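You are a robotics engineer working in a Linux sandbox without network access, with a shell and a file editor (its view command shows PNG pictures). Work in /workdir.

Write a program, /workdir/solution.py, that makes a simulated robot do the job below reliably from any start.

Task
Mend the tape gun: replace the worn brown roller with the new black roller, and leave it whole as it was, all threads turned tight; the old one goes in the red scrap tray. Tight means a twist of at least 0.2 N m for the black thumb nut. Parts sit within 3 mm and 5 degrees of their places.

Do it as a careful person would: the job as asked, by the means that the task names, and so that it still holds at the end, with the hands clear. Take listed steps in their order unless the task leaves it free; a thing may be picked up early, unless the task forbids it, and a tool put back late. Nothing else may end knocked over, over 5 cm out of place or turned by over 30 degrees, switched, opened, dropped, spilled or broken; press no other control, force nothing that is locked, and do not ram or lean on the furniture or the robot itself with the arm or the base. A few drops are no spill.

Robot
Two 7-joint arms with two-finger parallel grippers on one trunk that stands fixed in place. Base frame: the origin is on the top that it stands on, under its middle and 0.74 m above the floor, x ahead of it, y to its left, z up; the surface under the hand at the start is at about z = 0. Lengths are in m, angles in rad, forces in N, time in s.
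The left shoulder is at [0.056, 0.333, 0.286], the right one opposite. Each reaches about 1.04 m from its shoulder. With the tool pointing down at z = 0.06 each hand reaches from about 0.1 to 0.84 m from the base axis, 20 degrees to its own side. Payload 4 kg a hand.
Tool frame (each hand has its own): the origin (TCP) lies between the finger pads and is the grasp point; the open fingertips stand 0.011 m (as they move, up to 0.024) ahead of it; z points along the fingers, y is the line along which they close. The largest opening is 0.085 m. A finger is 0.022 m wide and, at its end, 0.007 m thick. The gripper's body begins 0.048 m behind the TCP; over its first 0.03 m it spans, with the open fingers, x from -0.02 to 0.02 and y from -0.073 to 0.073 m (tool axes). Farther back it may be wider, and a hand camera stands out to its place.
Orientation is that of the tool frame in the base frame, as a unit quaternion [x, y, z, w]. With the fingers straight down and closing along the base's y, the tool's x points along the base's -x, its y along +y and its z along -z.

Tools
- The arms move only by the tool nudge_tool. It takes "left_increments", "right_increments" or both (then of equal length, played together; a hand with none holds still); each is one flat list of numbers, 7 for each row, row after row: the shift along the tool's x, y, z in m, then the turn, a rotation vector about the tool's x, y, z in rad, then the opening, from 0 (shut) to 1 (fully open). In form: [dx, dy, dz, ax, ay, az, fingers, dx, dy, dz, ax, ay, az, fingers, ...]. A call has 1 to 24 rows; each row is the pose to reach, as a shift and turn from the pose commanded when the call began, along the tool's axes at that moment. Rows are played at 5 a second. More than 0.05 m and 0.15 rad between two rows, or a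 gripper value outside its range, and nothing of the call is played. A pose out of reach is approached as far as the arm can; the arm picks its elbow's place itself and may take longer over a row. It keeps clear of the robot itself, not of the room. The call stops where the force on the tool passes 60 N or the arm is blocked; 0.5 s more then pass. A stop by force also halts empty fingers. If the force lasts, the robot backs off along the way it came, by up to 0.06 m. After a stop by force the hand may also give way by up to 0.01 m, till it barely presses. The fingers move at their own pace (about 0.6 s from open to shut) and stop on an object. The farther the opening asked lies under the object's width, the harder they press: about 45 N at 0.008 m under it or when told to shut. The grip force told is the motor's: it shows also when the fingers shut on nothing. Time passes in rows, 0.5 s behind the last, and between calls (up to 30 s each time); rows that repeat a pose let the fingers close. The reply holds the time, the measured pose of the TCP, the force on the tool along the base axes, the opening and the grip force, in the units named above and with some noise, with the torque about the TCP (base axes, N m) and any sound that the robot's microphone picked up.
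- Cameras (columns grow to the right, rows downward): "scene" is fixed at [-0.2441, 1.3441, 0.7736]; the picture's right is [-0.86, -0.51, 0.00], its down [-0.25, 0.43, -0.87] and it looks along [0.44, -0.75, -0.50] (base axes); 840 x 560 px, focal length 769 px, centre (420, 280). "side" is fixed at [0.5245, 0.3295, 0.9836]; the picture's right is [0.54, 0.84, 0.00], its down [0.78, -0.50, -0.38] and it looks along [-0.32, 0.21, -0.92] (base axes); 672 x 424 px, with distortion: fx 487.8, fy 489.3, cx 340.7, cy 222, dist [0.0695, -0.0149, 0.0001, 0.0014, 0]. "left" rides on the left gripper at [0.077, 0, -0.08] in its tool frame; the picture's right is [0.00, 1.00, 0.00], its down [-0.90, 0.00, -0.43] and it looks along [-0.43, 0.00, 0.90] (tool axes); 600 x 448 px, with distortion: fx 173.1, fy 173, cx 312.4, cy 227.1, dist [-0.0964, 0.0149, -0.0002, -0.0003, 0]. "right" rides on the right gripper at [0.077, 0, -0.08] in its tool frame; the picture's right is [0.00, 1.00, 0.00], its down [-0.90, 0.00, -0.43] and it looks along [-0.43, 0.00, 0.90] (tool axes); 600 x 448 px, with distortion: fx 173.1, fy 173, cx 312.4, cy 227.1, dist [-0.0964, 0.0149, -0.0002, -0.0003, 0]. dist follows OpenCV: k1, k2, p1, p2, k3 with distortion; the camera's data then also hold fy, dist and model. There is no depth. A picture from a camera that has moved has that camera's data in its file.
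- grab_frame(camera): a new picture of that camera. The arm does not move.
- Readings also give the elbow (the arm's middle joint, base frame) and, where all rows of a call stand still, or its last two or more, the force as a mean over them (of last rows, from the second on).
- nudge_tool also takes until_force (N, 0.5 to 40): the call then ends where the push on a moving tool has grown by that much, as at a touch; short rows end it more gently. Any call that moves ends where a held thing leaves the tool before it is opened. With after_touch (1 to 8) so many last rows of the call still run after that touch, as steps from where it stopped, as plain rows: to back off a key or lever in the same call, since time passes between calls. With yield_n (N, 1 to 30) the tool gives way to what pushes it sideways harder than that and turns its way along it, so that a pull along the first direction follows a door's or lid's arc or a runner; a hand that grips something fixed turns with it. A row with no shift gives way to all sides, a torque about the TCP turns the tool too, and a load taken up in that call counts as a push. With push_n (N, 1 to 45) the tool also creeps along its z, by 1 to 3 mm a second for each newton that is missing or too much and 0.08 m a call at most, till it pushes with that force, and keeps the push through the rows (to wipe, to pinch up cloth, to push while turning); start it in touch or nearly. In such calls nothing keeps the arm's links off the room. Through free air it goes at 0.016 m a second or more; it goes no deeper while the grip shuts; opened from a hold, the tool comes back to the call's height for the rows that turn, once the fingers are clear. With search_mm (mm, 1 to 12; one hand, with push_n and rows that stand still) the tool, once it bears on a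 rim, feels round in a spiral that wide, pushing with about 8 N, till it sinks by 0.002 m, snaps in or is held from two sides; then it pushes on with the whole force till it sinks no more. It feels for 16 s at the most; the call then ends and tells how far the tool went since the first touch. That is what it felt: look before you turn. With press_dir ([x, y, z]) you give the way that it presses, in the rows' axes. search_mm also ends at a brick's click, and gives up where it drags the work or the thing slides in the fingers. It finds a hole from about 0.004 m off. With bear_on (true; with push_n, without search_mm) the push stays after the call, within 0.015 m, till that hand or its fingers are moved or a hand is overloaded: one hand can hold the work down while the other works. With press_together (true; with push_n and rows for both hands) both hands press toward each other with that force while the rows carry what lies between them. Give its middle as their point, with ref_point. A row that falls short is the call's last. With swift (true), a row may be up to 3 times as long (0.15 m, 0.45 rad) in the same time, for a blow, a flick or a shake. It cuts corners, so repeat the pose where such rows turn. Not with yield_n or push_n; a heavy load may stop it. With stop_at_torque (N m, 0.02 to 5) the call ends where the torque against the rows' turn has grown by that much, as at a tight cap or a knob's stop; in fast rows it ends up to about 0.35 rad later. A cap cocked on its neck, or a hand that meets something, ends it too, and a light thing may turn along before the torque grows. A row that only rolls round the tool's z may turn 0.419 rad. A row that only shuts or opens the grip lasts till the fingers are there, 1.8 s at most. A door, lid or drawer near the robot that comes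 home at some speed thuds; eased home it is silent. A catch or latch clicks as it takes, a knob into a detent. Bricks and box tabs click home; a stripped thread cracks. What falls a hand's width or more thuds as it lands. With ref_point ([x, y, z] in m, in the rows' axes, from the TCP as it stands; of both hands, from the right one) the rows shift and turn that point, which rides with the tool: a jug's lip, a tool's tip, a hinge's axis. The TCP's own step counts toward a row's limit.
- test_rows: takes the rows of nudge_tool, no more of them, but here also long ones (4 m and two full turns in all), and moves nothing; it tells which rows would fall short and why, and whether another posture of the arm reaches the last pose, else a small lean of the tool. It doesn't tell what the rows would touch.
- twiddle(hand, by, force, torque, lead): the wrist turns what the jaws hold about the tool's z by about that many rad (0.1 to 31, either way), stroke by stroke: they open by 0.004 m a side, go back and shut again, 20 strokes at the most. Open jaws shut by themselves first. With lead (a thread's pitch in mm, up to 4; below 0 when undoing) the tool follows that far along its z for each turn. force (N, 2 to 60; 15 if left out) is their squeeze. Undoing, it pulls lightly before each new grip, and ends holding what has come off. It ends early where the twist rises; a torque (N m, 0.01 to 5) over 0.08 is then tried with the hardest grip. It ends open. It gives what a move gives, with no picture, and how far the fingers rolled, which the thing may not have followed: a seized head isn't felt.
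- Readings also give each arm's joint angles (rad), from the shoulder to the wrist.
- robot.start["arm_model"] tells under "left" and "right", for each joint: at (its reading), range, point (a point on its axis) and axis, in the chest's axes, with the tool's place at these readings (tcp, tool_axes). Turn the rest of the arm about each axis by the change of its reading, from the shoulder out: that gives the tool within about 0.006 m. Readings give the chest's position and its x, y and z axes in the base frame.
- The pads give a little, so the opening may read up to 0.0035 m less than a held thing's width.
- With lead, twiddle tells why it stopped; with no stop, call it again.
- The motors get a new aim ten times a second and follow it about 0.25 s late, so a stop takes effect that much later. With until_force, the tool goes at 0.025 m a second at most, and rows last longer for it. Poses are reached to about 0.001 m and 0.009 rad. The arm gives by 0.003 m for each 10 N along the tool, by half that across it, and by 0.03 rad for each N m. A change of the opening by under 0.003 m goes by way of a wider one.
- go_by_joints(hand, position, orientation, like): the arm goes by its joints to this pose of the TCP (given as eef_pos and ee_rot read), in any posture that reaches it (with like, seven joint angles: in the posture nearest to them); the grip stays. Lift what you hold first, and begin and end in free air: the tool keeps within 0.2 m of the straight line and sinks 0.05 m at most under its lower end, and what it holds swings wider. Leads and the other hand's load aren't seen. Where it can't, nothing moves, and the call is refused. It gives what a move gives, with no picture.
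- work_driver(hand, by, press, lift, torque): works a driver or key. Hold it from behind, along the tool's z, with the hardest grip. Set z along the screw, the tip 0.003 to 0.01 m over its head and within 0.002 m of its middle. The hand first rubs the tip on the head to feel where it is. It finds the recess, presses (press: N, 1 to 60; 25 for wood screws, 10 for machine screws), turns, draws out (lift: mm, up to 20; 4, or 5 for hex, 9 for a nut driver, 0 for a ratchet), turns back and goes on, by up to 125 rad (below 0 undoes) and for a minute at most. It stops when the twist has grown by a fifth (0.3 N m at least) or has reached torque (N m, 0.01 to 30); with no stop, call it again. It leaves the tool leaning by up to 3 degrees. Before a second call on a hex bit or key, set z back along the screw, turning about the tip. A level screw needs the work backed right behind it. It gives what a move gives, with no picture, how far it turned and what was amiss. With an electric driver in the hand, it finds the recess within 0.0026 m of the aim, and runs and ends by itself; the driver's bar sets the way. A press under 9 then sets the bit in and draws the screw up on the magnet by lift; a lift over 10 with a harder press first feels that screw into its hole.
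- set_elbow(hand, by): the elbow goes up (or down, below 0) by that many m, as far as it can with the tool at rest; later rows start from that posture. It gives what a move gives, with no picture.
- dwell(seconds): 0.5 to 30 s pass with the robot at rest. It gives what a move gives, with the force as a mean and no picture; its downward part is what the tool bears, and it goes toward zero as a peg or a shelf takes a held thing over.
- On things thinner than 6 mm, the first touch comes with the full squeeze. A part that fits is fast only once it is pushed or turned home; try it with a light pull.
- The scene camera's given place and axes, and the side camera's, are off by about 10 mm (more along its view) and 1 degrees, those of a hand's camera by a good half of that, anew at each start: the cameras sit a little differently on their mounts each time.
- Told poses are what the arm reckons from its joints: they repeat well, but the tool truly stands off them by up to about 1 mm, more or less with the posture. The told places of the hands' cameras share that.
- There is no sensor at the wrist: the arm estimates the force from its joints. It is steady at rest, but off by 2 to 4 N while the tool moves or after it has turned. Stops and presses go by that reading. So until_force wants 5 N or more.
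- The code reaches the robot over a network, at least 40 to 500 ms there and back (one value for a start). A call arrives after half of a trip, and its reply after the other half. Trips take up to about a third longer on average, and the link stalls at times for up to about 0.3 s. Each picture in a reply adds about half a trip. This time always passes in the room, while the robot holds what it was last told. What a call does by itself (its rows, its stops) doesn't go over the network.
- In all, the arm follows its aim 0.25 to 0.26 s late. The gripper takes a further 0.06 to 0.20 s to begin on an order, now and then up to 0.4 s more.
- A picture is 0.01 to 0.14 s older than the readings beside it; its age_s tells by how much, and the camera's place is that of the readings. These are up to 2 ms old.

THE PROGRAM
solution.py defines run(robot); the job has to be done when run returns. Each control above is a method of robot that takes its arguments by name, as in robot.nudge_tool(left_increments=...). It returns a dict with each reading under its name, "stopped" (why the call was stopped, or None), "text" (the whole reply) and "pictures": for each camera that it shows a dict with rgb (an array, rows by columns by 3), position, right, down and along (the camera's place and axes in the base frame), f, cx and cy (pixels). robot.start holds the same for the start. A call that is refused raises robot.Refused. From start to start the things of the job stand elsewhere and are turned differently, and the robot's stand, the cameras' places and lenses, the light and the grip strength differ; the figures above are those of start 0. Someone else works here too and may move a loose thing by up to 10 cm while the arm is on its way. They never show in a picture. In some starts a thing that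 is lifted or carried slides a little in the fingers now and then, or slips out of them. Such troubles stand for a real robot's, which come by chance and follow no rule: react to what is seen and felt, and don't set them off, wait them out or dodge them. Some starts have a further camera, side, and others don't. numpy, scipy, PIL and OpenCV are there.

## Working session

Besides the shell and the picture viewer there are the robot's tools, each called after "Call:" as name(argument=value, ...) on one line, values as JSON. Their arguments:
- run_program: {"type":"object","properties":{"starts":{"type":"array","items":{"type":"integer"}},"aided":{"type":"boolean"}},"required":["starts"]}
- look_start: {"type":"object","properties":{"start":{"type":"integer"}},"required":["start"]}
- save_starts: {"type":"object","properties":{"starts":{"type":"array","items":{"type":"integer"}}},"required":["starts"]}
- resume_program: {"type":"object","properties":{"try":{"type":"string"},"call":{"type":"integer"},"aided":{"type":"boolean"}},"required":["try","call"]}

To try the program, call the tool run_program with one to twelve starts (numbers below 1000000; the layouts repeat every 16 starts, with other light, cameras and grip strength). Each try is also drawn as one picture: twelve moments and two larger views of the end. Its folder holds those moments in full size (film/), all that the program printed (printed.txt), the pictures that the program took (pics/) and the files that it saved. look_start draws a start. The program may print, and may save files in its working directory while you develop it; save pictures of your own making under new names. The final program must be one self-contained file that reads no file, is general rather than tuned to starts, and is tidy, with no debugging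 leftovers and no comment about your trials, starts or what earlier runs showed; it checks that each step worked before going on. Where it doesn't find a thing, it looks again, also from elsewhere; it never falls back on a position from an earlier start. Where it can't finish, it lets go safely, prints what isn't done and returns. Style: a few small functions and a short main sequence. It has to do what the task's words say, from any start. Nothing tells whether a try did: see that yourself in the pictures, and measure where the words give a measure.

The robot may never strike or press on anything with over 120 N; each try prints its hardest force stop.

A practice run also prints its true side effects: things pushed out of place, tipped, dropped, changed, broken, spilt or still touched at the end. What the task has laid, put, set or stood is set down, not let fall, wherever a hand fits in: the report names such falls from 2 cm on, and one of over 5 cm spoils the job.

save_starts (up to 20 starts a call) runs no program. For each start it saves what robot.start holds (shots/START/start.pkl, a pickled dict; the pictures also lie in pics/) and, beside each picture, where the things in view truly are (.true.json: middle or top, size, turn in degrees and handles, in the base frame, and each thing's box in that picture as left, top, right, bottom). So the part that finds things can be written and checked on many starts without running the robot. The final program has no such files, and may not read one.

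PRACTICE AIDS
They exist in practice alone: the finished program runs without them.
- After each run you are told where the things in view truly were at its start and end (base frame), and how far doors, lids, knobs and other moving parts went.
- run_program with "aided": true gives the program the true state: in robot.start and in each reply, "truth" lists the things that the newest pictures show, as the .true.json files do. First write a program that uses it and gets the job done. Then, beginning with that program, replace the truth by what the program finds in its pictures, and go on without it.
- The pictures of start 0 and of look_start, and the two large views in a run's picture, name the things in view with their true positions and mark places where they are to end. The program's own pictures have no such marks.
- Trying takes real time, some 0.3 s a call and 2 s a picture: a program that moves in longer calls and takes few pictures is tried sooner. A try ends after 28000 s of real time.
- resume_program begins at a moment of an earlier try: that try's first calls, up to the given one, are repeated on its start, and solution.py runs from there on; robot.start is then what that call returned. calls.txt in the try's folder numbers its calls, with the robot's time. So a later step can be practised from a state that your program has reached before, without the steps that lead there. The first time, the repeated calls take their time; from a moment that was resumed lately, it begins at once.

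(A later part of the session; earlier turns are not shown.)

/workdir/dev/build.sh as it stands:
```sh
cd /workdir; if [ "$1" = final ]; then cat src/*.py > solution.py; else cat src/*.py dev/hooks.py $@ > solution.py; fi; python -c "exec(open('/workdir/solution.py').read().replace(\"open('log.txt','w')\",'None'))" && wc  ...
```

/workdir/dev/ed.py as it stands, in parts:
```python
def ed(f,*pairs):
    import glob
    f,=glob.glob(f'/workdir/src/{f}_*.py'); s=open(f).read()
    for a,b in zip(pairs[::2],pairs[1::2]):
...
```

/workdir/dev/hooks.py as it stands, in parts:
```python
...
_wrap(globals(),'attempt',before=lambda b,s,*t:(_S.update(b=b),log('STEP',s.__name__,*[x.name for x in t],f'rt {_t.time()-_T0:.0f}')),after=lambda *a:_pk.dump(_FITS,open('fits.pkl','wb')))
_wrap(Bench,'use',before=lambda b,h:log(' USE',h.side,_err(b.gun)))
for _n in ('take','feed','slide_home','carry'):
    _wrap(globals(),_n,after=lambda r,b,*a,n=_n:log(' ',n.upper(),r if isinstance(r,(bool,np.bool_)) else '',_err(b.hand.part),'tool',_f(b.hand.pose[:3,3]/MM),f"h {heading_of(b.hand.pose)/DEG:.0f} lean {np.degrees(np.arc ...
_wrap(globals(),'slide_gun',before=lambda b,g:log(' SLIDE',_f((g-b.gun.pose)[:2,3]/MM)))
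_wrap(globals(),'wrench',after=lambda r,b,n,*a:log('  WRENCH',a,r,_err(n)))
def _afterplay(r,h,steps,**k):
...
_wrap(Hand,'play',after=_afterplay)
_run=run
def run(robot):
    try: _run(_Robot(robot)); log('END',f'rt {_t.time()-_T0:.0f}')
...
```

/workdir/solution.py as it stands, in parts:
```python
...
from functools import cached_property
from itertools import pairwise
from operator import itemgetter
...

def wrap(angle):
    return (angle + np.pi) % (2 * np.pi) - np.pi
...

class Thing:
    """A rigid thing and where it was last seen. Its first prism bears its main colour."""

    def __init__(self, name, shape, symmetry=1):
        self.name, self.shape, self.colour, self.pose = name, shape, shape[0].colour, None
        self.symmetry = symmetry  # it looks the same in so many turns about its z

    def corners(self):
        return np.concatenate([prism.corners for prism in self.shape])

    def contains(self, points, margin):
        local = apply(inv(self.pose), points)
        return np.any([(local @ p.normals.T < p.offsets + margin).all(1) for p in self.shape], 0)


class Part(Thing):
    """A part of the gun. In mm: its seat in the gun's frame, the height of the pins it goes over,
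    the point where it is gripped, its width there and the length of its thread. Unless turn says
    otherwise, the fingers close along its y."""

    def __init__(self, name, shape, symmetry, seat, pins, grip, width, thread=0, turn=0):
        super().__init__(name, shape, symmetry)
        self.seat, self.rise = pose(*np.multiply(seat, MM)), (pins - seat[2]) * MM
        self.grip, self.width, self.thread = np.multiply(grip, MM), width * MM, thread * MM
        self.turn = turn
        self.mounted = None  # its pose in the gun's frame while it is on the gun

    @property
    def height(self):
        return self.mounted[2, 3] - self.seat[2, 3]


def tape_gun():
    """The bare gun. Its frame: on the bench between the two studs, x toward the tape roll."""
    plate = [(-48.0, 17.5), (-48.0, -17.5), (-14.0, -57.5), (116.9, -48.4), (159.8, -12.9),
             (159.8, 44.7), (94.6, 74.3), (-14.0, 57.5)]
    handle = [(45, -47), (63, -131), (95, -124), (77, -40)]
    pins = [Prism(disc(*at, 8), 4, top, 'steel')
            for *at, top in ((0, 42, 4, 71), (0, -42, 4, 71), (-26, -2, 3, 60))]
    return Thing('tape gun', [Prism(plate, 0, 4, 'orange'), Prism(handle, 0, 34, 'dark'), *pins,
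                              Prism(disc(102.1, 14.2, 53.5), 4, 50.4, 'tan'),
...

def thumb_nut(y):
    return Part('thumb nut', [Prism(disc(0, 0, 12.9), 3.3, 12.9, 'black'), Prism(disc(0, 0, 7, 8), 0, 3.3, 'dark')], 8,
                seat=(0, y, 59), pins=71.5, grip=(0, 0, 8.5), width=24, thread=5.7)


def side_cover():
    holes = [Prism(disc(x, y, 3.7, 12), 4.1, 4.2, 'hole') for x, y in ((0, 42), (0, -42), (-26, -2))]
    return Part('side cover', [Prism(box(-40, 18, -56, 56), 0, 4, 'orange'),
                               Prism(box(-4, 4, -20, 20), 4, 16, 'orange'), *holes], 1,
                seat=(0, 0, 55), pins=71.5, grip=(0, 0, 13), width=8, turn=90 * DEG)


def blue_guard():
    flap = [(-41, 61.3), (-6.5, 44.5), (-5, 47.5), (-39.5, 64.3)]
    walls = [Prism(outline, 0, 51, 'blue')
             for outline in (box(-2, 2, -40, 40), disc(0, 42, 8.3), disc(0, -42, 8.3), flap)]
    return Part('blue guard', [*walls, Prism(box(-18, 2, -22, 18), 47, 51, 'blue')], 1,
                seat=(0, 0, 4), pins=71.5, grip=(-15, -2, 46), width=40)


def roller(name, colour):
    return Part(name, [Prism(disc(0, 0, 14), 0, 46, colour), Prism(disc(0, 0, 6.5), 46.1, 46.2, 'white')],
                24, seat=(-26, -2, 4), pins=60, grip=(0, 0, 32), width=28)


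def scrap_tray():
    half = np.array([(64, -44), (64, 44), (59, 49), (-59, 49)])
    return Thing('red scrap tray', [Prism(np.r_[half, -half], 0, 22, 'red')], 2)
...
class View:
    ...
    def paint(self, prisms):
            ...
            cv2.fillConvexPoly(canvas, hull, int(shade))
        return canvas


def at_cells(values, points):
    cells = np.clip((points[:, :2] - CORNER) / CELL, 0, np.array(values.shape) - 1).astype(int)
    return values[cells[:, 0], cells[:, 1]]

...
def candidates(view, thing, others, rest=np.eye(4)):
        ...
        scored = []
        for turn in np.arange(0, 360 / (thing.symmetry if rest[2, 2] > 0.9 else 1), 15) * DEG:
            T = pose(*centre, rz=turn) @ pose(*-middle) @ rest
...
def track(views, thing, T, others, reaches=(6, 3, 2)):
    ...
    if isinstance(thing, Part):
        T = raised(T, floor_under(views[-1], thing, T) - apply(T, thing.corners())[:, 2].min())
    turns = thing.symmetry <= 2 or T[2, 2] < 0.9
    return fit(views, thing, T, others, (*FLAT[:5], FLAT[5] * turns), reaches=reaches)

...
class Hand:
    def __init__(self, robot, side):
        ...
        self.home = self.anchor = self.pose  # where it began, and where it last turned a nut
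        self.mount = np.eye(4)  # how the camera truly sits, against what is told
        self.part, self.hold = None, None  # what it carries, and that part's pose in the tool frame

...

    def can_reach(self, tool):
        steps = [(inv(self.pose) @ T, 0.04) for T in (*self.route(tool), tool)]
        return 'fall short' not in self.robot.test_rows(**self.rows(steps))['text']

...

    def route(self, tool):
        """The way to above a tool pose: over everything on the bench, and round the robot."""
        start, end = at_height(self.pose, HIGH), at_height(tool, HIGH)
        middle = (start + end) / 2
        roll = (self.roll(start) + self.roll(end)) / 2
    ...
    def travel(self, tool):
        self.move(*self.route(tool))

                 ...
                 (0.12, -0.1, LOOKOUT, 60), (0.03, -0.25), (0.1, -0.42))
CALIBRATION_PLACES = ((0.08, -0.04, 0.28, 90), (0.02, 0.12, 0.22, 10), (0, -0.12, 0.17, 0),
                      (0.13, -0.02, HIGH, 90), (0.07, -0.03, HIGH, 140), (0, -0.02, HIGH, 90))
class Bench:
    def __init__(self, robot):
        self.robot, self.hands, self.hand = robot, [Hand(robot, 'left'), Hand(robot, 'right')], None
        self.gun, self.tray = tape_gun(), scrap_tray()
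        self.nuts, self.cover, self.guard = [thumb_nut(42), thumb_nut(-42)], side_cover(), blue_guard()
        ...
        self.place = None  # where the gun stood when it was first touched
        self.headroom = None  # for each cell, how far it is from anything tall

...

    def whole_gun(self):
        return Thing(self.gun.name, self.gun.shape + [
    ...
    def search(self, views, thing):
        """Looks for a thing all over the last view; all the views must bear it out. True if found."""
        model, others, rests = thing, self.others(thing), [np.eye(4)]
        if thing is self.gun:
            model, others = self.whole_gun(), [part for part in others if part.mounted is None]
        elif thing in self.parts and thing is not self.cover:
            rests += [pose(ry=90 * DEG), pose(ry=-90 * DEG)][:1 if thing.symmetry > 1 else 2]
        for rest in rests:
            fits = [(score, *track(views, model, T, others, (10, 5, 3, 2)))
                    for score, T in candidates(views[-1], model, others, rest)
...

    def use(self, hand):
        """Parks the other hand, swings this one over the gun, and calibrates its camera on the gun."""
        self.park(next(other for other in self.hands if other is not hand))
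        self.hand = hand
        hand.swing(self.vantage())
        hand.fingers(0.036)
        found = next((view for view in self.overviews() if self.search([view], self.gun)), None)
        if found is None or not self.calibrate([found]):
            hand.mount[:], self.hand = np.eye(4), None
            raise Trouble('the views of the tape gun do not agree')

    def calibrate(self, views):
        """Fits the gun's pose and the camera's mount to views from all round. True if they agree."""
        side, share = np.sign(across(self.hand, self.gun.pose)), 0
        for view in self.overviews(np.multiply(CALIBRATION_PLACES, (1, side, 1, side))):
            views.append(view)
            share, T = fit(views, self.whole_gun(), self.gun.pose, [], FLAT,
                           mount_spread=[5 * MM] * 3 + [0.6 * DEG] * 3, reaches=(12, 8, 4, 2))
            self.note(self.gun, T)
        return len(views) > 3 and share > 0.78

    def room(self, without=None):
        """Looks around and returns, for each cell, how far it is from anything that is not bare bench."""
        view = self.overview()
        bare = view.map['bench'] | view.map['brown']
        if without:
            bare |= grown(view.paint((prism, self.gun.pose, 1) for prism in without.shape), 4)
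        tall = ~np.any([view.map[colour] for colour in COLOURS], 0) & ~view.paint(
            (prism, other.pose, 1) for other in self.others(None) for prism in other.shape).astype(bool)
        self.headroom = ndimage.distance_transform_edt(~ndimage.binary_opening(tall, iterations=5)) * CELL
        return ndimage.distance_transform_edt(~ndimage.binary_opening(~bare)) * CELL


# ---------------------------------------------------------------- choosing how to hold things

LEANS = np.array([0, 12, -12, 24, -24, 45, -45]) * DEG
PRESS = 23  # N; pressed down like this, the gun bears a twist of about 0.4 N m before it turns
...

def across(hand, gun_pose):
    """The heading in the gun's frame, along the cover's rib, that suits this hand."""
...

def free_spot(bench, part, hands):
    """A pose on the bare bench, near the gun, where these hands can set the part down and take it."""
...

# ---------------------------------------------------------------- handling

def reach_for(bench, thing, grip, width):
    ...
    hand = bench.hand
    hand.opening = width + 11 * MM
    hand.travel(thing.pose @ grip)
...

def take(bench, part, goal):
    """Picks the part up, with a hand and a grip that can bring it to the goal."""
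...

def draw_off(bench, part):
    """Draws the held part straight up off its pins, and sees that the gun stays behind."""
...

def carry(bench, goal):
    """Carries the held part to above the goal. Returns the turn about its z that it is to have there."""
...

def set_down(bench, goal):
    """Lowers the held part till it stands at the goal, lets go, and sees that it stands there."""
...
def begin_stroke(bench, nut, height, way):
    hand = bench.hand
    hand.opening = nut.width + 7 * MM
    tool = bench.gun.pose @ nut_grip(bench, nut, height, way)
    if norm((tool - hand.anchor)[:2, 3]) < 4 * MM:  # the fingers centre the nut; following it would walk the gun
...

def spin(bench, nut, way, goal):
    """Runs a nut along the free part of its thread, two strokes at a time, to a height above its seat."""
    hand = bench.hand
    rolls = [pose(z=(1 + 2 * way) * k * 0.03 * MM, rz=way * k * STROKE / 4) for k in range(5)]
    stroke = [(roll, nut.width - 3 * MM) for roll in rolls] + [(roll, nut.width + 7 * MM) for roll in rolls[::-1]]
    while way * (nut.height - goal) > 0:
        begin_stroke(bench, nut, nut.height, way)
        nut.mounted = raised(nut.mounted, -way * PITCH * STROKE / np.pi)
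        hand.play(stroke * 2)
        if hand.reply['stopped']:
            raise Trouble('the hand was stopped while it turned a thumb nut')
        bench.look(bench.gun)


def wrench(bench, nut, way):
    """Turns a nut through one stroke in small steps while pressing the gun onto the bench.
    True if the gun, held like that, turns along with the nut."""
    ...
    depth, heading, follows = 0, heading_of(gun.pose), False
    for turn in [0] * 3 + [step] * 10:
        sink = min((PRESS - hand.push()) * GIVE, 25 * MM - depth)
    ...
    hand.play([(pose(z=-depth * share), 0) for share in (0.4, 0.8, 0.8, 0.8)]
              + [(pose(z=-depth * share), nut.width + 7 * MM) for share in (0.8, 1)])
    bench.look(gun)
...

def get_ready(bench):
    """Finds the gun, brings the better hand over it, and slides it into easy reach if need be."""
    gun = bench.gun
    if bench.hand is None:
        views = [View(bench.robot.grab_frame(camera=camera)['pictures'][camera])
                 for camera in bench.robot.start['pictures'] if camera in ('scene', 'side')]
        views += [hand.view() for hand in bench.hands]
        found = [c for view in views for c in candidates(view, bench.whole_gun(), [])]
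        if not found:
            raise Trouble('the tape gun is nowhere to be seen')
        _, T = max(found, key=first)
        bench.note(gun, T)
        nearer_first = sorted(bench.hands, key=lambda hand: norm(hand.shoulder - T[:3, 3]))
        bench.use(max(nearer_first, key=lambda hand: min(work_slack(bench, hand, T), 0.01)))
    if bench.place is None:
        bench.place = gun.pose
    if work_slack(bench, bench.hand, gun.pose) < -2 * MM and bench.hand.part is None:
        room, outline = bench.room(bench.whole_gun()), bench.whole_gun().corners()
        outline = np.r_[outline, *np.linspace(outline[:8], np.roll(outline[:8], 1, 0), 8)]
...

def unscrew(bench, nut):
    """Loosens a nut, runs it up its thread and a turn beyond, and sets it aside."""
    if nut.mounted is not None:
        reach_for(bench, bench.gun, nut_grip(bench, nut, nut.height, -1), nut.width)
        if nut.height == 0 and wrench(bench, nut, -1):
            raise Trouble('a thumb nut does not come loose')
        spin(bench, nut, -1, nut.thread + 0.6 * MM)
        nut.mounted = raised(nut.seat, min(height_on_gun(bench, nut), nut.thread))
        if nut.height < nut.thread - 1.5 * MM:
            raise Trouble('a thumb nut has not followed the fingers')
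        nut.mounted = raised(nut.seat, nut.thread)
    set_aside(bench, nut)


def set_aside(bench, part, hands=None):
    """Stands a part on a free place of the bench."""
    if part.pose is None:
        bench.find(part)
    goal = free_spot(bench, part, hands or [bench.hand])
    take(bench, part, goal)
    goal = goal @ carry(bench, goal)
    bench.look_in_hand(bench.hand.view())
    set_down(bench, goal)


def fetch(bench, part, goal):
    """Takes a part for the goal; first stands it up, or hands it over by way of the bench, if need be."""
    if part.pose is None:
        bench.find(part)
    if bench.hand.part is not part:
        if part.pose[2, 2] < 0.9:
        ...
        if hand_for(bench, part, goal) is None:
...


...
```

```bash
cd /workdir; cat > /tmp/e.py <<'EOF'
exec(open('dev/ed.py').read())
def cut(f,a,b,new):
    import glob
    f,=glob.glob(f'/workdir/src/{f}_*.py'); s=open(f).read()
    i=s.index(a); j=s.index(b,i) if b else len(s)
    open(f,'w').write(s[:i]+new+s[j:])
open('dev/ed.py','a').write('''def cut(f,a,b,new):
    import glob
    f,=glob.glob(f'/workdir/src/{f}_*.py'); s=open(f).read()
    assert s.count(a)==1,(s.count(a),a); i=s.index(a); j=s.index(b,i) if b else len(s)
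    open(f,'w').write(s[:i]+new+s[j:])
''')
ed('a', """def wrap(angle):""", """def upright(T):
    return T[2, 2] > 0.9


def wrap(angle):""")
cut('b','class Thing:','def tape_gun','''class Thing:
    """A rigid thing and where it was last seen. Its first prism bears its main colour."""

    def __init__(self, name, shape, symmetry=1, sides=()):
        self.name, self.shape, self.colour, self.pose = name, shape, shape[0].colour, None
        self.symmetry = symmetry  # it looks the same in so many turns about its z
        self.sides = sides  # the directions in its frame that point down when it has fallen over

    def corners(self):
        return np.concatenate([prism.corners for prism in self.shape])

    def contains(self, points, margin):
        local = apply(inv(self.pose), points)
        return np.any([(local @ p.normals.T < p.offsets + margin).all(1) for p in self.shape], 0)

    def resting(self, T, floor=0.0):
        return raised(T, floor - apply(T, self.corners())[:, 2].min())

    def attitudes(self):
        """The ways in which it can rest on the bench, upright first."""
        turns = [Rotation.align_vectors([0, 0, -1], side)[0].as_rotvec() for side in self.sides]
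        return [np.eye(4)] + [self.resting(pose(0, 0, 0, *turn)) for turn in turns]


class Part(Thing):
    """A part of the gun. In mm: its seat in the gun's frame, the height of the pins it goes over,
    the point where it is gripped, its width there and the length of its thread. Unless turn says
    otherwise, the fingers close along its y."""

    def __init__(self, name, shape, seat, pins, grip, width, thread=0, turn=0, **looks):
        super().__init__(name, shape, **looks)
        self.seat, self.rise = pose(*np.multiply(seat, MM)), (pins - seat[2]) * MM
        self.grip, self.width, self.thread = np.multiply(grip, MM), width * MM, thread * MM
        self.turn = turn
        self.mounted = None  # its pose in the gun's frame while it is on the gun

    @property
    def height(self):
        return self.mounted[2, 3] - self.seat[2, 3]


''')
cut('b','def thumb_nut','def scrap_tray','''def thumb_nut(y):
    shape = [Prism(disc(0, 0, 12.9), 3.3, 12.9, 'black'), Prism(disc(0, 0, 7, 8), 0, 3.3, 'dark')]
    return Part('thumb nut', shape, seat=(0, y, 59), pins=71.5, grip=(0, 0, 8.5), width=24,
                thread=5.7, symmetry=8, sides=[(1, 0, 0)])


def side_cover():
    shape = [Prism(box(-40, 18, -56, 56), 0, 4, 'orange'), Prism(box(-4, 4, -20, 20), 4, 16, 'orange')]
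    shape += [Prism(disc(x, y, 3.7, 12), 4.1, 4.2, 'hole') for x, y in ((0, 42), (0, -42), (-26, -2))]
    return Part('side cover', shape, seat=(0, 0, 55), pins=71.5, grip=(0, 0, 13), width=8, turn=90 * DEG)


def blue_guard():
    flap = [(-41, 61.3), (-6.5, 44.5), (-5, 47.5), (-39.5, 64.3)]
    walls = box(-2, 2, -40, 40), disc(0, 42, 8.3), disc(0, -42, 8.3), flap
    shape = [Prism(wall, 0, 51, 'blue') for wall in walls] + [Prism(box(-18, 2, -22, 18), 47, 51, 'blue')]
    return Part('blue guard', shape, seat=(0, 0, 4), pins=71.5, grip=(-15, -2, 46), width=40,
                sides=[(1, 0, 0), (-0.95, -0.3, 0.04)])


def roller(name, colour):
    shape = [Prism(disc(0, 0, 14), 0, 46, colour), Prism(disc(0, 0, 6.5), 46.1, 46.2, 'white')]
    return Part(name, shape, seat=(-26, -2, 4), pins=60, grip=(0, 0, 32), width=28,
                symmetry=24, sides=[(1, 0, 0)])


''')
ed('c', "(thing.symmetry if rest[2, 2] > 0.9 else 1)", "(thing.symmetry if upright(rest) else 1)",
"""        T = raised(T, floor_under(views[-1], thing, T) - apply(T, thing.corners())[:, 2].min())
    turns = thing.symmetry <= 2 or T[2, 2] < 0.9
""", """        T = thing.resting(T, floor_under(views[-1], thing, T))
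    turns = thing.symmetry <= 2 or not upright(T)
""")
ed('d', """    def can_reach(self, tool):
        steps = [(inv(self.pose) @ T, 0.04) for T in (*self.route(tool), tool)]
""", """    def can_reach(self, *tools):
        \"\"\"Whether the hand could travel to these poses, one after the other.\"\"\"
        way = [T for start, end in pairwise((self.pose, *tools)) for T in (*self.route(start, end), end)]
        steps = [(inv(self.pose) @ T, 0.04) for T in way]
""",
"""    def route(self, tool):
        \"\"\"The way to above a tool pose: over everything on the bench, and round the robot.\"\"\"
        start, end = at_height(self.pose, HIGH), at_height(tool, HIGH)
""", """    def route(self, start, end):
        \"\"\"The way to above a tool pose: over everything on the bench, and round the robot.\"\"\"
        start, end = at_height(start, HIGH), at_height(end, HIGH)
""",
"self.move(*self.route(tool))", "self.move(*self.route(self.pose, tool), step=0.025 if self.part else 0.04)",
"""        self.mount = np.eye(4)  # how the camera truly sits, against what is told
""", """        self.mount, self.calibrated = np.eye(4), False  # how the camera truly sits, against what is told
""")
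ed('e', """        self.robot, self.hands, self.hand = robot, [Hand(robot, 'left'), Hand(robot, 'right')], None
""", """        self.robot = robot
        self.hands = [Hand(robot, 'left'), Hand(robot, 'right')]  # the one that suits the gun comes first
        self.hand = None  # the one at work
""",
"""        model, others, rests = thing, self.others(thing), [np.eye(4)]
""", """        model, others = thing, self.others(thing)
""",
"""        elif thing in self.parts and thing is not self.cover:
            rests += [pose(ry=90 * DEG), pose(ry=-90 * DEG)][:1 if thing.symmetry > 1 else 2]
        for rest in rests:
""", """        for rest in thing.attitudes():
""",
"""    def whole_gun(self):""", """    def other_hand(self, hand):
        return next(other for other in self.hands if other is not hand)

    def whole_gun(self):""")
cut('e','    def use(self, hand):',None,'''    def use(self, hand):
        """Parks the other hand, swings this one over the gun, and calibrates its camera if need be."""
        if hand is not self.hand:
            self.park(self.other_hand(hand))
            self.hand = hand
            hand.swing(self.vantage())
            hand.fingers(0.036)
        if not hand.calibrated:
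            self.calibrate(hand)

    def calibrate(self, hand):
        """Fits the gun's pose and the camera's mount to views from all round."""
        hand.mount[:], share = np.eye(4), 0
        views = list(islice((view for view in self.overviews() if self.search([view], self.gun)), 1))
        side = np.sign(across(hand, self.gun.pose))
        for view in self.overviews(np.multiply(CALIBRATION_PLACES, (1, side, 1, side)) if views else ()):
            views.append(view)
            share, T = fit(views, self.whole_gun(), self.gun.pose, [], FLAT,
                           mount_spread=[5 * MM] * 3 + [0.6 * DEG] * 3, reaches=(12, 8, 4, 2))
            self.note(self.gun, T)
        hand.calibrated = len(views) > 3 and share > 0.78
        if not hand.calibrated:
            raise Trouble('the views of the tape gun do not agree')

    def room(self, without=None):
        """Looks around and returns, for each cell, how far it is from anything that is not bare bench."""
        bare, tall = np.zeros((2, *BENCH.shape[:2]), bool)
        for view in self.overviews(ROOM_PLACES):
            known = view.cover(self.others(None))
            bare |= (view.map['bench'] | view.map['brown']) & ~known
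            tall |= view.map['any'] & ~known & ~np.any([view.map[colour] for colour in COLOURS], 0)
            if without:
                bare |= grown(view.cover(without), 4)
        self.headroom = ndimage.distance_transform_edt(~ndimage.binary_opening(tall & ~bare, iterations=5)) * CELL
        return ndimage.distance_transform_edt(~ndimage.binary_opening(~bare)) * CELL
''')
ed('e', """CALIBRATION_PLACES = ((0.08""", """ROOM_PLACES = ((0.05, 0.15), (0.05, -0.2), (-0.03, -0.02))
CALIBRATION_PLACES = ((0.08""")
ed('a', "from itertools import pairwise", "from itertools import islice, pairwise")
ed('c', """        return canvas
""", """        return canvas

    def cover(self, things):
        \"\"\"The cells of the bench that these things hide.\"\"\"
        return self.paint((prism, thing.pose, 1) for thing in things for prism in thing.shape) > 0
""")
cut('f','LEANS = ','def across(','''SLIGHT = np.array([0, 12, -12, 24, -24]) * DEG  # leans of the tool against a part, for fitting it
STEEP = np.array([35, -35, 45, -45]) * DEG  # for standing it up
FLAT_ON = np.array([90, -90, 65, -65, 115, -115]) * DEG  # for moving it as it lies
# The outermost points of the camera, the gripper's body and the wrist, in the tool frame.
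BULK = MM * np.array([(x, y * side, z) for side in (1, -1) for x, y, z in (
    (96, 21, -71), (106, 21, -92), (58, 21, -89), (-38, 25, -110), (-40, 30, -200), (40, 30, -200), (0, 50, -330))])
PRESS = 23  # N; pressed down like this, the gun bears a twist of about 0.4 N m before it turns
GIVE = 0.35 * MM  # the least that the arm gives for each newton
PITCH = MM
STROKE = 90 * DEG  # the cover's rib leaves the fingers little more room than this round a nut
AJAR = 13 * MM  # how much wider than a thing the fingers open


def easiest(bench, tools, part):
    """Those of the tool poses that the hand should manage, the easiest and clearest first."""
    hand, others = bench.hand, bench.others(part)
    corners = np.array([prism.corners for prism in gripper(None, part.width + AJAR).shape[:4]])
    fingers = (corners[:, :, None] + corners[:, None]).reshape(-1, 3) / 2

    def cramped(tool):
        bulk = apply(tool, BULK)
        return (bulk[:, 2].min() < 0.03 or at_cells(bench.headroom, bulk).min() < 5 * MM
                or any(other.contains(bulk, 8 * MM).any() for other in others))

    def cost(tool):
        touching = sum(other.contains(apply(tool, fingers), 4 * MM).sum() for other in others)
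        roll = abs(wrap(heading_of(tool) - 0.8 * hand.bearing(tool)))
        return roll + touching / 4 + 2 * cramped(tool) + 4 * abs(tool[2, 1])

    fair = [T for T in tools if T[2, 2] < -0.55 and abs(T[2, 1]) < 0.5 and abs(hand.roll(T)) < 160 * DEG
            and hand.slack(T) > 0 and hand.slack(at_height(T, HIGH)) > -8 * MM]
    return sorted((T for T in fair if T[2, 2] < -0.85 or not cramped(T)), key=cost)


def turned(part, T):
    """The poses in which the part would stand just as well as at T."""
    return [T @ pose(rz=k * 2 * np.pi / part.symmetry) for k in range(part.symmetry)]


def grips(bench, part, T, leans):
    """Tool poses in the part's frame with which the hand should manage to take it at T."""
    count = max(part.symmetry, 2)
    for lean in leans:
        tools = [T @ facing(part.grip, part.turn + k * 2 * np.pi / count, lean) for k in range(count)]
        yield from (inv(T) @ tool for tool in easiest(bench, tools, part)[:3])


def plans(bench, part, goals, leans):
    """Grips, each with the tool's pose at one of the goals, for which the arm can go the whole way."""
    hand = bench.hand
    for grip in [inv(hand.hold)] if hand.part is part else grips(bench, part, part.pose, leans):
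        ends = [tool for goal in goals
                for tool in easiest(bench, [T @ grip for T in turned(part, goal)], part)[:3]]
        if ends and hand.can_reach(part.pose @ grip, bench.vantage()):
            yield from ((grip, end) for end in ends if hand.can_reach(part.pose @ grip, end, bench.vantage()))


''')
cut('f','def free_spot(','# ---------------------------------------------------------------- handling','''def free_places(bench, part, attitude, taker):
    """Poses on the bare bench, near the gun, in which the hand can leave the part for the taker."""
    room, heading = bench.room(), heading_of(bench.gun.pose)
    cells = BENCH[::5, ::5][((room > 0.055) & (bench.headroom > 0.1))[::5, ::5]]
    spots = [spot for spot in sorted(cells, key=lambda spot: norm(spot - bench.gun.pose[:3, 3]))
             if all(hand.slack(facing(spot + [0, 0, z], heading + turn)) > 0.02 for hand in {bench.hand, taker}
                    for turn in (0, across(hand, bench.gun.pose)) for z in (0.01, HIGH))]
    for turn in np.array([0, 45, -45, 90, -90, 135, -135, 180])[:1 if part.symmetry > 1 and upright(attitude) else 8]:
        local = pose(rz=heading + turn * DEG) @ pose(*-apply(attitude, part.grip)[:2]) @ attitude
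        corners = apply(local, part.corners())
        left = [spot for spot in spots if at_cells(room, corners + spot).min() > 18 * MM]
        for _ in range(4):
            yield from (pose(*spot) @ local for spot in left[:1])
            left = [spot for spot in left if norm(spot - left[0]) > 0.08]


''')
cut('f','def take(','def draw_off','''def grasp(hand, part, grip):
    """Closes the fingers on a part, at about the grip given in the part's frame."""
    hand.fingers(part.width - 9 * MM)
    if abs(hand.reading('width') - part.width) > 3 * MM:
        raise Trouble(f'the fingers did not close on the {part.name}')
    x, _, z, _, lean, _ = parts_of(inv(hand.pose) @ part.pose @ grip)
    hand.part, hand.hold = part, pose(x, 0, z, 0, lean, 0) @ inv(grip)


def take(bench, part, grip):
    if part.mounted is None:
        reach_for(bench, part, grip, part.width)
    else:
        reach_for(bench, bench.gun, part.mounted @ grip, part.width)
    grasp(bench.hand, part, grip)
    if part.mounted is not None:
        draw_off(bench, part)


''')
cut('f','def carry(','def set_down','''def carry(bench, part, goals, leans):
    """Takes a part to above one of the goals. Returns its pose there; None if the hand can't do it."""
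    for grip, end in plans(bench, part, goals, leans):
        if bench.hand.part is not part:
            take(bench, part, grip)
        bench.hand.travel(end)
        return end @ inv(grip)
    return None


''')
ed('f', "hand.opening = width + 11 * MM", "hand.opening = width + AJAR",
"    hand.opening = nut.width + 7 * MM\n", "    hand.opening = nut.width + AJAR\n",
"nut.width + 7 * MM) for share in (0.8, 1)", "nut.width + AJAR) for share in (0.8, 1)",
"""def wrench(bench, nut, way):
    \"\"\"Turns a nut through one stroke in small steps while""", """def wrench(bench, nut, way, tenths=10):
    \"\"\"Turns a nut, a tenth of a stroke at a time, while""",
"[step] * 10:", "[step] * tenths:",
"room, outline = bench.room(bench.whole_gun()), bench.whole_gun().corners()",
"room = bench.room(without=[gun] + [part for part in bench.parts if part.mounted is not None])\n        outline = bench.whole_gun().corners()")
cut('f','def spin(','def wrench','''def spin(bench, nut, way, goal):
    """Runs a nut along the free part of its thread, stroke by stroke, to a height above its seat."""
    hand = bench.hand
    rolls = [pose(z=(1 + 2 * way) * k * 0.03 * MM, rz=way * k * STROKE / 4) for k in (0, 1, 2, 3, 4, 4)]
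    stroke = [(roll, nut.width - 3 * MM) for roll in rolls] + [(roll, nut.width + AJAR) for roll in rolls[4::-1]]
    while way * (nut.height - goal) > 0:
        begin_stroke(bench, nut, nut.height, way)
        nut.mounted = raised(nut.mounted, -way * PITCH * STROKE / (2 * np.pi))
        hand.play(stroke)
        if hand.reply['stopped']:
            raise Trouble('the hand was stopped while it turned a thumb nut')
        bench.look(bench.gun)


''')
cut('f','def get_ready(','    if work_slack(bench, bench.hand, gun.pose) < -2','''def get_ready(bench):
    """Finds the gun, brings the better hand over it, and slides it into easy reach if need be."""
    gun = bench.gun
    if bench.place is None:
        views = [View(bench.robot.grab_frame(camera=camera)['pictures'][camera])
                 for camera in bench.robot.start['pictures'] if camera in ('scene', 'side')]
        views += [hand.view() for hand in bench.hands]
        found = [c for view in views for c in candidates(view, bench.whole_gun(), [])]
        if not found:
            raise Trouble('the tape gun is nowhere to be seen')
        _, T = max(found, key=first)
        bench.note(gun, T)
        bench.hands.sort(key=lambda hand: (-min(work_slack(bench, hand, T), 0.01), norm(hand.shoulder - T[:3, 3])))
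        bench.use(bench.hands[0])
        bench.place = gun.pose
    if bench.hand.part is None:
        bench.use(bench.hands[0])
''')
cut('f','def unscrew(','        if not (feed(bench, seat)','''def unscrew(bench, nut):
    """Loosens a nut, runs it up its thread, lifts it off with the last stroke and sets it aside."""
    hand = bench.hand
    if nut.mounted is not None:
        reach_for(bench, bench.gun, nut_grip(bench, nut, nut.height, -1), nut.width)
        if nut.height == 0 and wrench(bench, nut, -1, tenths=8):
            raise Trouble('a thumb nut does not come loose')
        spin(bench, nut, -1, nut.thread)
        begin_stroke(bench, nut, nut.thread, -1)
        grasp(hand, nut, inv(nut.mounted) @ nut_grip(bench, nut, nut.thread, -1))
        hand.move(hand.pose @ pose(z=-0.3 * MM, rz=-STROKE))
        draw_off(bench, nut)
    set_aside(bench, nut)


def shift(bench, part, taker, lying=False):
    """Stands a part on a free place, or lays it there so that it can be stood up. False if the hand can't."""
    places = list(free_places(bench, part, part.resting(part.pose) if lying else np.eye(4), taker))
    if lying:
        places = [T for T in places if list(grips(bench, part, T, STEEP))]
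    goal = carry(bench, part, places, FLAT_ON if lying else [*SLIGHT, *STEEP])
    if goal is not None:
        bench.look_in_hand(bench.hand.view())
        set_down(bench, goal)
    return goal is not None


def set_aside(bench, part, taker=None):
    """Stands a part on a free place of the bench, with either hand."""
    taker = taker or bench.hands[0]
    if part.pose is None:
        bench.find(part)
    for hand in (bench.hand, bench.other_hand(bench.hand))[:1 if bench.hand.part else 2]:
        bench.use(hand)
        if shift(bench, part, taker):
            return
        if not upright(part.pose) and shift(bench, part, hand, lying=True) and shift(bench, part, taker):
            return
    raise Trouble(f'the {part.name} cannot be brought to a free place')


def bring(bench, part, goal):
    """Carries a part to above the goal, by way of the bench if it must be stood up or handed over.
    Returns the turn about its z that it is to have there."""
    if part.pose is None:
        bench.find(part)
    there = carry(bench, part, [goal], SLIGHT)
    for hand in bench.hands:
        if there is None:
            set_aside(bench, part, hand)
            bench.use(hand)
            there = carry(bench, part, [goal], SLIGHT)
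    if there is None:
        raise Trouble(f'the {part.name} cannot be brought to its place')
    return inv(goal) @ there


def scrap(bench, part):
    """Stands a part in the middle of the red tray."""
    tray, floor = bench.tray, pose(z=4 * MM)
    if tray.pose is None:
        bench.find(tray)
    turn = bring(bench, part, tray.pose @ floor)
    bench.look(tray)
    set_down(bench, tray.pose @ floor @ turn)


def put_on(bench, part):
    """Puts a part over its pins and down onto its seat; a nut, onto the start of its thread."""
    if part.mounted is None:
        seat = part.seat @ bring(bench, part, bench.gun.pose @ part.seat)
''')
ed('e', "        self.headroom = None  # for", "        self.headroom = np.ones(BENCH.shape[:2])  # for")
s=open('dev/hooks.py').read()
s=s.replace("for _n in ('take','feed','slide_home','carry'):","for _n in ('take','feed','slide_home'):")
s=s.replace("_wrap(Bench,'use',before=lambda b,h:log(","_wrap(globals(),'carry',after=lambda r,b,p,g,l:log('  CARRY',p.name,len(g),'goals ->',None if r is None else _err(p)+f\" h {heading_of(b.hand.pose)/DEG:.0f} lean {np.degrees(np.arcsin(b.hand.pose[2,0])):.0f}\"))\n_wrap(Bench,'use',before=lambda b,h:h is b.hand or log(")
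s=s.replace("_wrap(globals(),'wrench',after=lambda r,b,n,*a:","_wrap(globals(),'wrench',after=lambda r,b,n,*a,**k:")
open('dev/hooks.py','w').write(s)
EOF
python /tmp/e.py; sh dev/build.sh; sed -n '/^def draw_off/,/^def feed/p' solution.py; cat dev/common.py | head -60
```

```text
1215 solution.py
def draw_off(bench, part):
    """Draws the held part straight up off its pins, and sees that the gun stays behind."""
    hand, start = bench.hand, bench.hand.pose
    seat, part.mounted = part.mounted, None
    hand.move(raised(start, 7 * MM), step=2 * MM)
    share, T = fit([hand.view()], bench.gun, bench.gun.pose, bench.others(bench.gun),
                   [3 * MM] * 3 + [2 * DEG] * 3)
    if share > SEEN and (T @ seat)[2, 3] > seat[2, 3] + 4 * MM:
        hand.move(start, step=2 * MM, until_force=8)
        hand.let_go()
        part.mounted = seat
        raise Trouble(f'the {part.name} is still fast on the gun')
    hand.move(raised(start, part.rise + 4 * MM), step=5 * MM)


def carry(bench, part, goals, leans):
    """Takes a part to above one of the goals. Returns its pose there; None if the hand can't do it."""
    for grip, end in plans(bench, part, goals, leans):
        if bench.hand.part is not part:
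            take(bench, part, grip)
        bench.hand.travel(end)
        return end @ inv(grip)
    return None


def set_down(bench, goal):
    """Lowers the held part till it stands at the goal, lets go, and sees that it stands there."""
    hand, part = bench.hand, bench.hand.part
    tool = goal @ inv(hand.hold)
    hand.move(raised(tool, 50 * MM), step=0.02)
    hand.move(raised(tool, 6 * MM), step=5 * MM, until_force=10)
    hand.move(raised(tool, -5 * MM), step=MM, until_force=5)
    if part.pose[2, 3] > goal[2, 3] + 12 * MM:
        raise Trouble(f'the {part.name} met something on its way down')
    hand.let_go()
    part.pose = goal
    hand.move(raised(hand.pose, 60 * MM), step=0.015)
    bench.look(part)


def feed(bench, seat):
import sys,glob,pickle,json,time; sys.path.insert(0,'dev')
from util import load, Image
for _f in sorted(glob.glob('src/*.py')): exec(compile(open(_f).read(),_f,'exec'))
GP=np.load('dev/gunposes.npy')
def truths(i):
    d={}
    for f in glob.glob(f'shots/{i}/pics/*.true.json'):
        j=json.load(open(f)); j=j if isinstance(j,list) else j.get('things',j)
        for t in j:
            if 'centre' in t: d[t['name']]=t
    return d
PAL={'bench':(230,210,170),'brown':(120,80,30),'tan':(200,160,0),'orange':(255,110,0),'red':(220,0,60),'green':(0,170,0),'blue':(0,0,255),'black':(0,0,0)}
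def labelmap(v):
    im=np.full(BENCH.shape,255,np.uint8); im[v.map['any']]=(170,190,200)
    for k,c in PAL.items(): im[v.map[k]]=c
    return im
def draw(v,items,sc=3,crop=(170,90,470,330)):
    im=cv2.resize(v.lens['rgb'],None,fx=sc,fy=sc,interpolation=cv2.INTER_CUBIC)
    for thing,T,others in items:
        p,a,e=match_edges(v,thing,T,others,2)
        for u in v.pixels(apply(T,p)): cv2.circle(im,tuple(np.clip((u+0.5)*sc,-9,9999).astype(int)),1,(0,255,0),-1)
        for u in e[~np.isnan(e[:,0])]: cv2.circle(im,tuple(np.clip((u+0.5)*sc,-9,9999).astype(int)),0,(255,255,255),-1)
    return im[crop[1]*sc:crop[3]*sc,crop[0]*sc:crop[2]*sc]
def grid(ims,cols,out):
    ims=list(ims); ims+=[ims[0]*0]*(-len(ims)%cols)
    Image.fromarray(np.vstack([np.hstack(ims[k:k+cols]) for k in range(0,len(ims),cols)])).save(out)
CAM = np.eye(4); CAM[:3] = np.transpose([[0,1,0],[-0.9020,0,-0.4317],[-0.4317,0,0.9020],[0.0774,0,-0.0797]])
def handview(p,w=0.085,mount=None):
    v=View(load(p) if isinstance(p,str) else p,np.eye(4) if mount is None else mount); v.blinds=[gripper(v.told@inv(CAM),w)]; return v
```

```bash
cd /workdir; grep -h "xyzabc" runs/021_start*/log.txt | awk '{print $11}' | tr -d ')' | sort -n | awk '{a[NR]=$1} END{print NR,a[1],a[2],a[int(NR/2)],a[NR-3],a[NR-2],a[NR-1],a[NR]}'; cat > /tmp/e.py <<'EOF'
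exec(open('dev/ed.py').read())
ed('f', "AJAR = 13 * MM  # how much wider than a thing the fingers open\n", "AJAR = 11 * MM  # how much wider than a thing the fingers open to take it\nCLEAR = 39 * MM  # their opening while they roll back round a nut\n",
"hand.opening = nut.width + AJAR", "hand.opening = CLEAR", "(roll, nut.width + AJAR)", "(roll, CLEAR)", "nut.width + AJAR) for share", "CLEAR) for share",
"raised(start, 7 * MM), step=2 * MM)", "raised(start, 8 * MM), step=2 * MM)", "seat[2, 3] + 4 * MM:", "seat[2, 3] + 3.5 * MM:")
s=open('dev/hooks.py').read()
s=s.replace("_run=run\n","""_SEARCH=[]
def _aftersearch(r,b,views,th):
    if not isinstance(th,Part): return
    enc=lambda v:dict({k:x for k,x in v.lens.items() if k!='rgb'},png=cv2.imencode('.png',v.lens['rgb'])[1],mount=v.mount.copy(),tool=v.blinds[0].pose)
    if sum(s['name']==th.name and s['lost']==_S.get('lost') for s in _SEARCH)<6:
        _SEARCH.append(dict(name=th.name,index=b.parts.index(th),lost=_S.get('lost'),pic=_S['pic'],views=[enc(v) for v in views],width=b.hand.reading('width'),found=th.pose,gun=b.gun.pose,parts=[(p.pose,p.mounted) for p in b.parts],truth=_S['truth'],where=_S.get('where')))
        _pk.dump(_SEARCH,open('search.pkl','wb'))
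_wrap(Bench,'search',after=_aftersearch)
_wrap(Hand,'play',before=lambda h,*a,**k:h.part and _S.update(lost=_S['n'],where=h.part.pose))
_run=run
""",1)
open('dev/hooks.py','w').write(s)
EOF
python /tmp/e.py; cat > dev/x3.py <<'EOF'

# drop test on the layouts that are not listed
_KEEP=[(0.234,0.241),(0.357,0.168),(0.214,0.076),(0.285,0.073),(0.22,0.135)]
_rng=np.random.default_rng(); _DROPS={}; _travel=Hand.travel
def _droptravel(h,tool):
    p=h.part; key=(id(p),_S.get('step'))
    if p is None or not _S['drop'] or tool[2,3]>0.2 or key in _DROPS: return _travel(h,tool)
    _DROPS[key]=1
    a,m,e=h.route(h.pose,tool); u=np.clip(_rng.uniform(-0.15,1.15),0,1)
    A,B,v=(a,m,2*u) if u<0.5 else (m,e,2*u-1)
    P=A@pose(*parts_of(inv(A)@B)*v); P[2,3]=0.15
    d=(e-a)[:3,3]*[1,1,0]; d/=norm(d); sp=_rng.uniform(0.015,0.048)
    t=_rng.normal(size=2); t*=_rng.choice([0,10,20,35])*DEG/norm(t)
    P=pose(*(P[:3,3]-2*sp*d))@pose(rx=t[0],ry=t[1])@pose(*-P[:3,3])@P
    if not h.can_reach(P): return _travel(h,tool)
    h.move(a,*([m] if u>0.5 else []),P)
    log('  DROP',p.name,f'u {u:.2f} speed {sp*5:.2f} tilt {norm(t)/DEG:.0f}',_f(P[:3,3]/MM))
    S=h.pose
    h.play([(inv(S)@pose(*d*sp*k)@S,h.opening if k<2 else p.width+0.035) for k in (1,2,3)])
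    h.play([(np.eye(4),max(p.width-0.009,0))])
Hand.travel=_droptravel
_wrap(globals(),'attempt',before=lambda b,s,*t:_S.update(step=s.__name__))
_tighten=tighten
def tighten(b,n):
    if not _S['drop']: _tighten(b,n)
_screw=screw_on
def screw_on(b,n): put_on(b,n) if _S['drop'] else _screw(b,n)
_run3=run
def run(robot):
    g=[t for t in robot.start['truth'] if t['name']=='orange tape gun'][0]['centre']
    _S['drop']=min(norm(np.subtract(g[:2],k)) for k in _KEEP)>0.012
    _run3(robot)
EOF
sh dev/build.sh dev/x3.py; python - <<'EOF'
import numpy as np
print(np.round(np.load('/workdir/dev/gunposes.npy')[:,:2,3],3).tolist())
EOF
cat > dev/t9.py <<'EOF'
exec(open('dev/common.py').read())
# offline smoke test of the planning code with a fake robot
class R:
    class Refused(Exception): pass
    def __init__(s,i): s.start=pickle.load(open(f'shots/{i}/start.pkl','rb'))
    def test_rows(s,**k): return dict(text='')
b=Bench(R(9)); b.hand=b.hands[1]; b.hands.reverse()
F=pickle.load(open('runs/021_start25/fits.pkl','rb')); G=[f for f in F if f['name']=='tape gun'][-1]
b.note(b.gun,G['T']); b.hand.mount[:]=G['mount']
for p,n in ((b.nuts[0],0),(b.nuts[1],1),(b.cover,0)):
    fs=[f for f in F if f['name']==p.name and f['T'][2,3]<0.01]; p.mounted=None; p.pose=fs[n]['T']
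pics=sorted(glob.glob('runs/021_start25/pics/*right.png')); v=handview(pics[-1],0.02,G['mount'])
b.overviews=lambda places=None:[v]
t=time.time(); P=list(free_places(b,b.guard,np.eye(4),b.hand)); print(len(P),time.time()-t,[np.round(T[:2,3],2).tolist()+[round(heading_of(T)/DEG)] for T in P[:6]])
t=time.time(); g=next(plans(b,b.guard,P,[*SLIGHT,*STEEP]),None); print(g is not None,time.time()-t)
for part in (b.guard,b.old,b.nuts[0]):
  for A in part.attitudes()[1:]:
    for h in range(0,360,90):
        part.mounted=None; part.pose=pose(0.42,-0.1,rz=h*DEG)@A
        t=time.time(); P=list(free_places(b,part,np.eye(4),b.hand)); g=next(plans(b,part,P,[*SLIGHT,*STEEP]),None)
        L=[T for T in free_places(b,part,part.resting(part.pose),b.hand) if list(grips(b,part,T,STEEP))]; g2=next(plans(b,part,L,FLAT_ON),None)
        print(part.name,h,len(P),g and (round((part.pose@g[0])[2,2],2),round(g[1][2,0],2)),len(L),g2 and round((part.pose@g2[0])[2,2],2),round(time.time()-t,1))
EOF
python dev/t9.py
```

```text
52 0.2 0.2 0.8 1.8 1.8 2.1 4.3
1257 solution.py
12 0.18118047714233398 [[0.44, -0.26, 2], [0.45, -0.26, 47], [0.31, -0.43, 47], [0.44, -0.27, -43], [0.45, -0.35, -43], [0.3, -0.43, 92]]
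True 0.04285740852355957
blue guard 0 13 (np.float64(-0.57), np.float64(-0.57)) 2 -1.0 0.3
blue guard 90 12 None 2 -1.0 0.2
blue guard 180 12 (np.float64(-0.57), np.float64(-0.57)) 2 -1.0 0.3
blue guard 270 17 (np.float64(-0.57), np.float64(-0.57)) 3 -1.0 0.3
blue guard 0 12 None 1 None 0.2
blue guard 90 12 None 1 None 0.2
blue guard 180 13 None 1 None 0.2
blue guard 270 12 (np.float64(-0.65), np.float64(-0.71)) 1 None 0.3
worn roller 0 3 (np.float64(-0.55), np.float64(-0.57)) 20 -0.87 0.5
worn roller 90 3 None 20 -0.87 0.5
worn roller 180 3 (np.float64(-0.57), np.float64(-0.57)) 20 -1.0 0.5
worn roller 270 3 (np.float64(-0.57), np.float64(-0.57)) 20 -0.97 0.6
thumb nut 0 3 None 12 -1.0 0.4
thumb nut 90 3 None 12 -1.0 0.4
thumb nut 180 3 None 12 -1.0 0.4
thumb nut 270 3 None 12 -1.0 0.3Traceback (most recent call last):
  File "<stdin>", line 2, in <module>
IndexError: too many indices for array: array is 2-dimensional, but 3 were indexed
```

```bash
cd /workdir; cat > /tmp/e.py <<'EOF'
exec(open('dev/ed.py').read())
ed('f', '''def easiest(bench, tools, part):
    """Those of the tool poses that the hand should manage, the easiest and clearest first."""
    hand, others = bench.hand, bench.others(part)
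    corners = np.array([prism.corners for prism in gripper(None, part.width + AJAR).shape[:4]])
    fingers = (corners[:, :, None] + corners[:, None]).reshape(-1, 3) / 2
''', '''def open_fingers(width):
    """Points on the fingers, in the tool frame, as they come down round a thing of this width."""
    gap = (width + AJAR) / MM / 2
    return MM * np.array(list(product(range(-11, 12, 2), (-gap - 7, -gap, gap, gap + 7), range(-12, 25, 3))))


def easiest(bench, tools, part):
    """Those of the tool poses that the hand should manage, the easiest and clearest first."""
    hand, others, fingers = bench.hand, bench.others(part), open_fingers(part.width)
''',
"sum(other.contains(apply(tool, fingers), 4 * MM).sum() for other in others)", "sum(other.contains(apply(tool, fingers), 3 * MM).sum() for other in others)",
"touching / 4", "touching / 2",
"bulk[:, 2].min() < 0.03 ", "bulk[:, 2].min() < 0.024 ",
'''        tools = [T @ facing(part.grip, part.turn + k * 2 * np.pi / count, lean) for k in range(count)]
''', '''        around = [facing(part.grip, part.turn + k * 2 * np.pi / count, lean) for k in range(count)]
        tools = [T @ grip for grip in around if not part.contains(apply(part.pose @ grip, fingers), -MM).any()]
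''',
"    count = max(part.symmetry, 2)\n", "    count, fingers = max(part.symmetry, 2), open_fingers(part.width)\n")
ed('a', "islice, pairwise", "islice, pairwise, product")
EOF
python /tmp/e.py; cat >> dev/t9.py <<'EOF'
for part in b.parts: part.mounted=part.seat if part is not b.new else None
b.note(b.gun,pose(0.25,-0.1)); 
for part in b.parts[:-1]:
    print(part.name,[(round(heading_of(g)/DEG),round(np.arcsin(g[2,0])/DEG),[int(o.contains(apply(part.pose@g,open_fingers(part.width)),3*MM).sum()) for o in b.others(part)]) for g in list(grips(b,part,part.pose,SLIGHT))[:5]])
    part.mounted=part.pose=None
EOF
python dev/t9.py | sed 's/np.float64//g'; python -c "
import numpy as np; print(np.round(np.load('dev/gunposes.npy'),3).tolist())"
```

```text
12 0.2160472869873047 [[0.44, -0.26, 2], [0.45, -0.26, 47], [0.31, -0.43, 47], [0.44, -0.27, -43], [0.45, -0.35, -43], [0.3, -0.43, 92]]
True 0.04463481903076172
blue guard 0 13 ((-0.57), (-0.57)) 2 -1.0 0.3
blue guard 90 12 None 2 -1.0 0.2
blue guard 180 12 ((-0.57), (-0.57)) 2 -1.0 0.3
blue guard 270 17 ((-0.57), (-0.57)) 3 -1.0 0.3
blue guard 0 12 None 0 None 0.2
blue guard 90 12 None 0 None 0.2
blue guard 180 13 None 0 None 0.2
blue guard 270 12 None 0 None 0.2
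worn roller 0 3 ((-0.55), (-0.57)) 20 -0.97 0.8
worn roller 90 3 None 20 -0.87 0.7
worn roller 180 3 ((-0.57), (-0.57)) 20 -0.97 0.8
worn roller 270 3 ((-0.57), (-0.57)) 20 -0.97 0.7
thumb nut 0 3 None 12 -1.0 0.3
thumb nut 90 3 None 12 -1.0 0.3
thumb nut 180 3 ((-0.57), (-0.57)) 12 -1.0 0.4
thumb nut 270 3 None 12 -1.0 0.4
thumb nut [(90, 0, [0, 0, 36, 0, 0]), (45, 0, [0, 0, 40, 0, 0]), (-90, 0, [0, 0, 36, 0, 0]), (90, 12, [0, 0, 21, 0, 0]), (-90, 12, [0, 0, 21, 0, 0])]
thumb nut [(90, 0, [0, 36, 0, 0]), (45, 0, [0, 40, 0, 0]), (-90, 0, [0, 36, 0, 0]), (90, 12, [0, 21, 0, 0]), (-90, 12, [0, 21, 0, 0])]
side cover [(90, 0, [0, 0, 0]), (-90, 0, [0, 0, 0]), (90, 12, [0, 0, 0]), (-90, 12, [0, 0, 0]), (90, -12, [0, 0, 0])]
blue guard [(0, 0, [0, 0]), (180, 0, [0, 0]), (0, 12, [0, 0]), (180, 12, [1, 0]), (0, -12, [1, 0])]
worn roller [(45, 0, [0]), (30, 0, [0]), (60, 0, [0]), (0, 12, [0]), (-15, 12, [0])]
[[0.22, 0.507, 0.115], [0.279, 0.299, 0.001], [0.136, 0.111, -0.079], [0.23, 0.261, -0.08], [0.265, -0.076, -0.177], [0.177, 0.27, 0.008], [0.331, 0.225, -0.656], [0.181, 0.205, -0.086], [0.19, 0.304, 0.012], [0.163, 0.114, -0.163], [0.23, 0.498, 0.024], [0.213, 0.123, -0.01], [0.301, 0.273, -0.912], [0.231, 0.106, -0.074], [0.164, 0.164, -0.001], [0.253, 0.213, 0.073]]
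```

```bash
cd /workdir; sed -i 's/apply(tool, fingers), 3 \* MM)/apply(tool, fingers), 2 * MM)/' src/f_job.py; sh dev/build.sh dev/x3.py; python - <<'EOF'
import ast,builtins,symtable
src=open('/workdir/solution.py').read()
top=symtable.symtable(src,'s','exec'); G={s.get_name() for s in top.get_symbols() if s.is_assigned() or s.is_imported() or s.is_namespace()}
def walk(t):
    for s in t.get_symbols():
        if s.is_global() and s.get_name() not in G and not hasattr(builtins,s.get_name()): print('undefined',t.get_name(),s.get_name())
    for c in t.get_children(): walk(c)
walk(top)
EOF
cat > dev/undef.py <<'EOF'
import builtins,symtable
src=open('/workdir/solution.py').read()
top=symtable.symtable(src,'s','exec'); G={s.get_name() for s in top.get_symbols() if s.is_assigned() or s.is_imported() or s.is_namespace()}
def walk(t):
    for s in t.get_symbols():
        if s.is_global() and s.get_name() not in G and not hasattr(builtins,s.get_name()): print('undefined',t.get_name(),s.get_name())
    for c in t.get_children(): walk(c)
walk(top)
EOF
echo 'python dev/undef.py' >> dev/build.sh
```

```text
1262 solution.py
```

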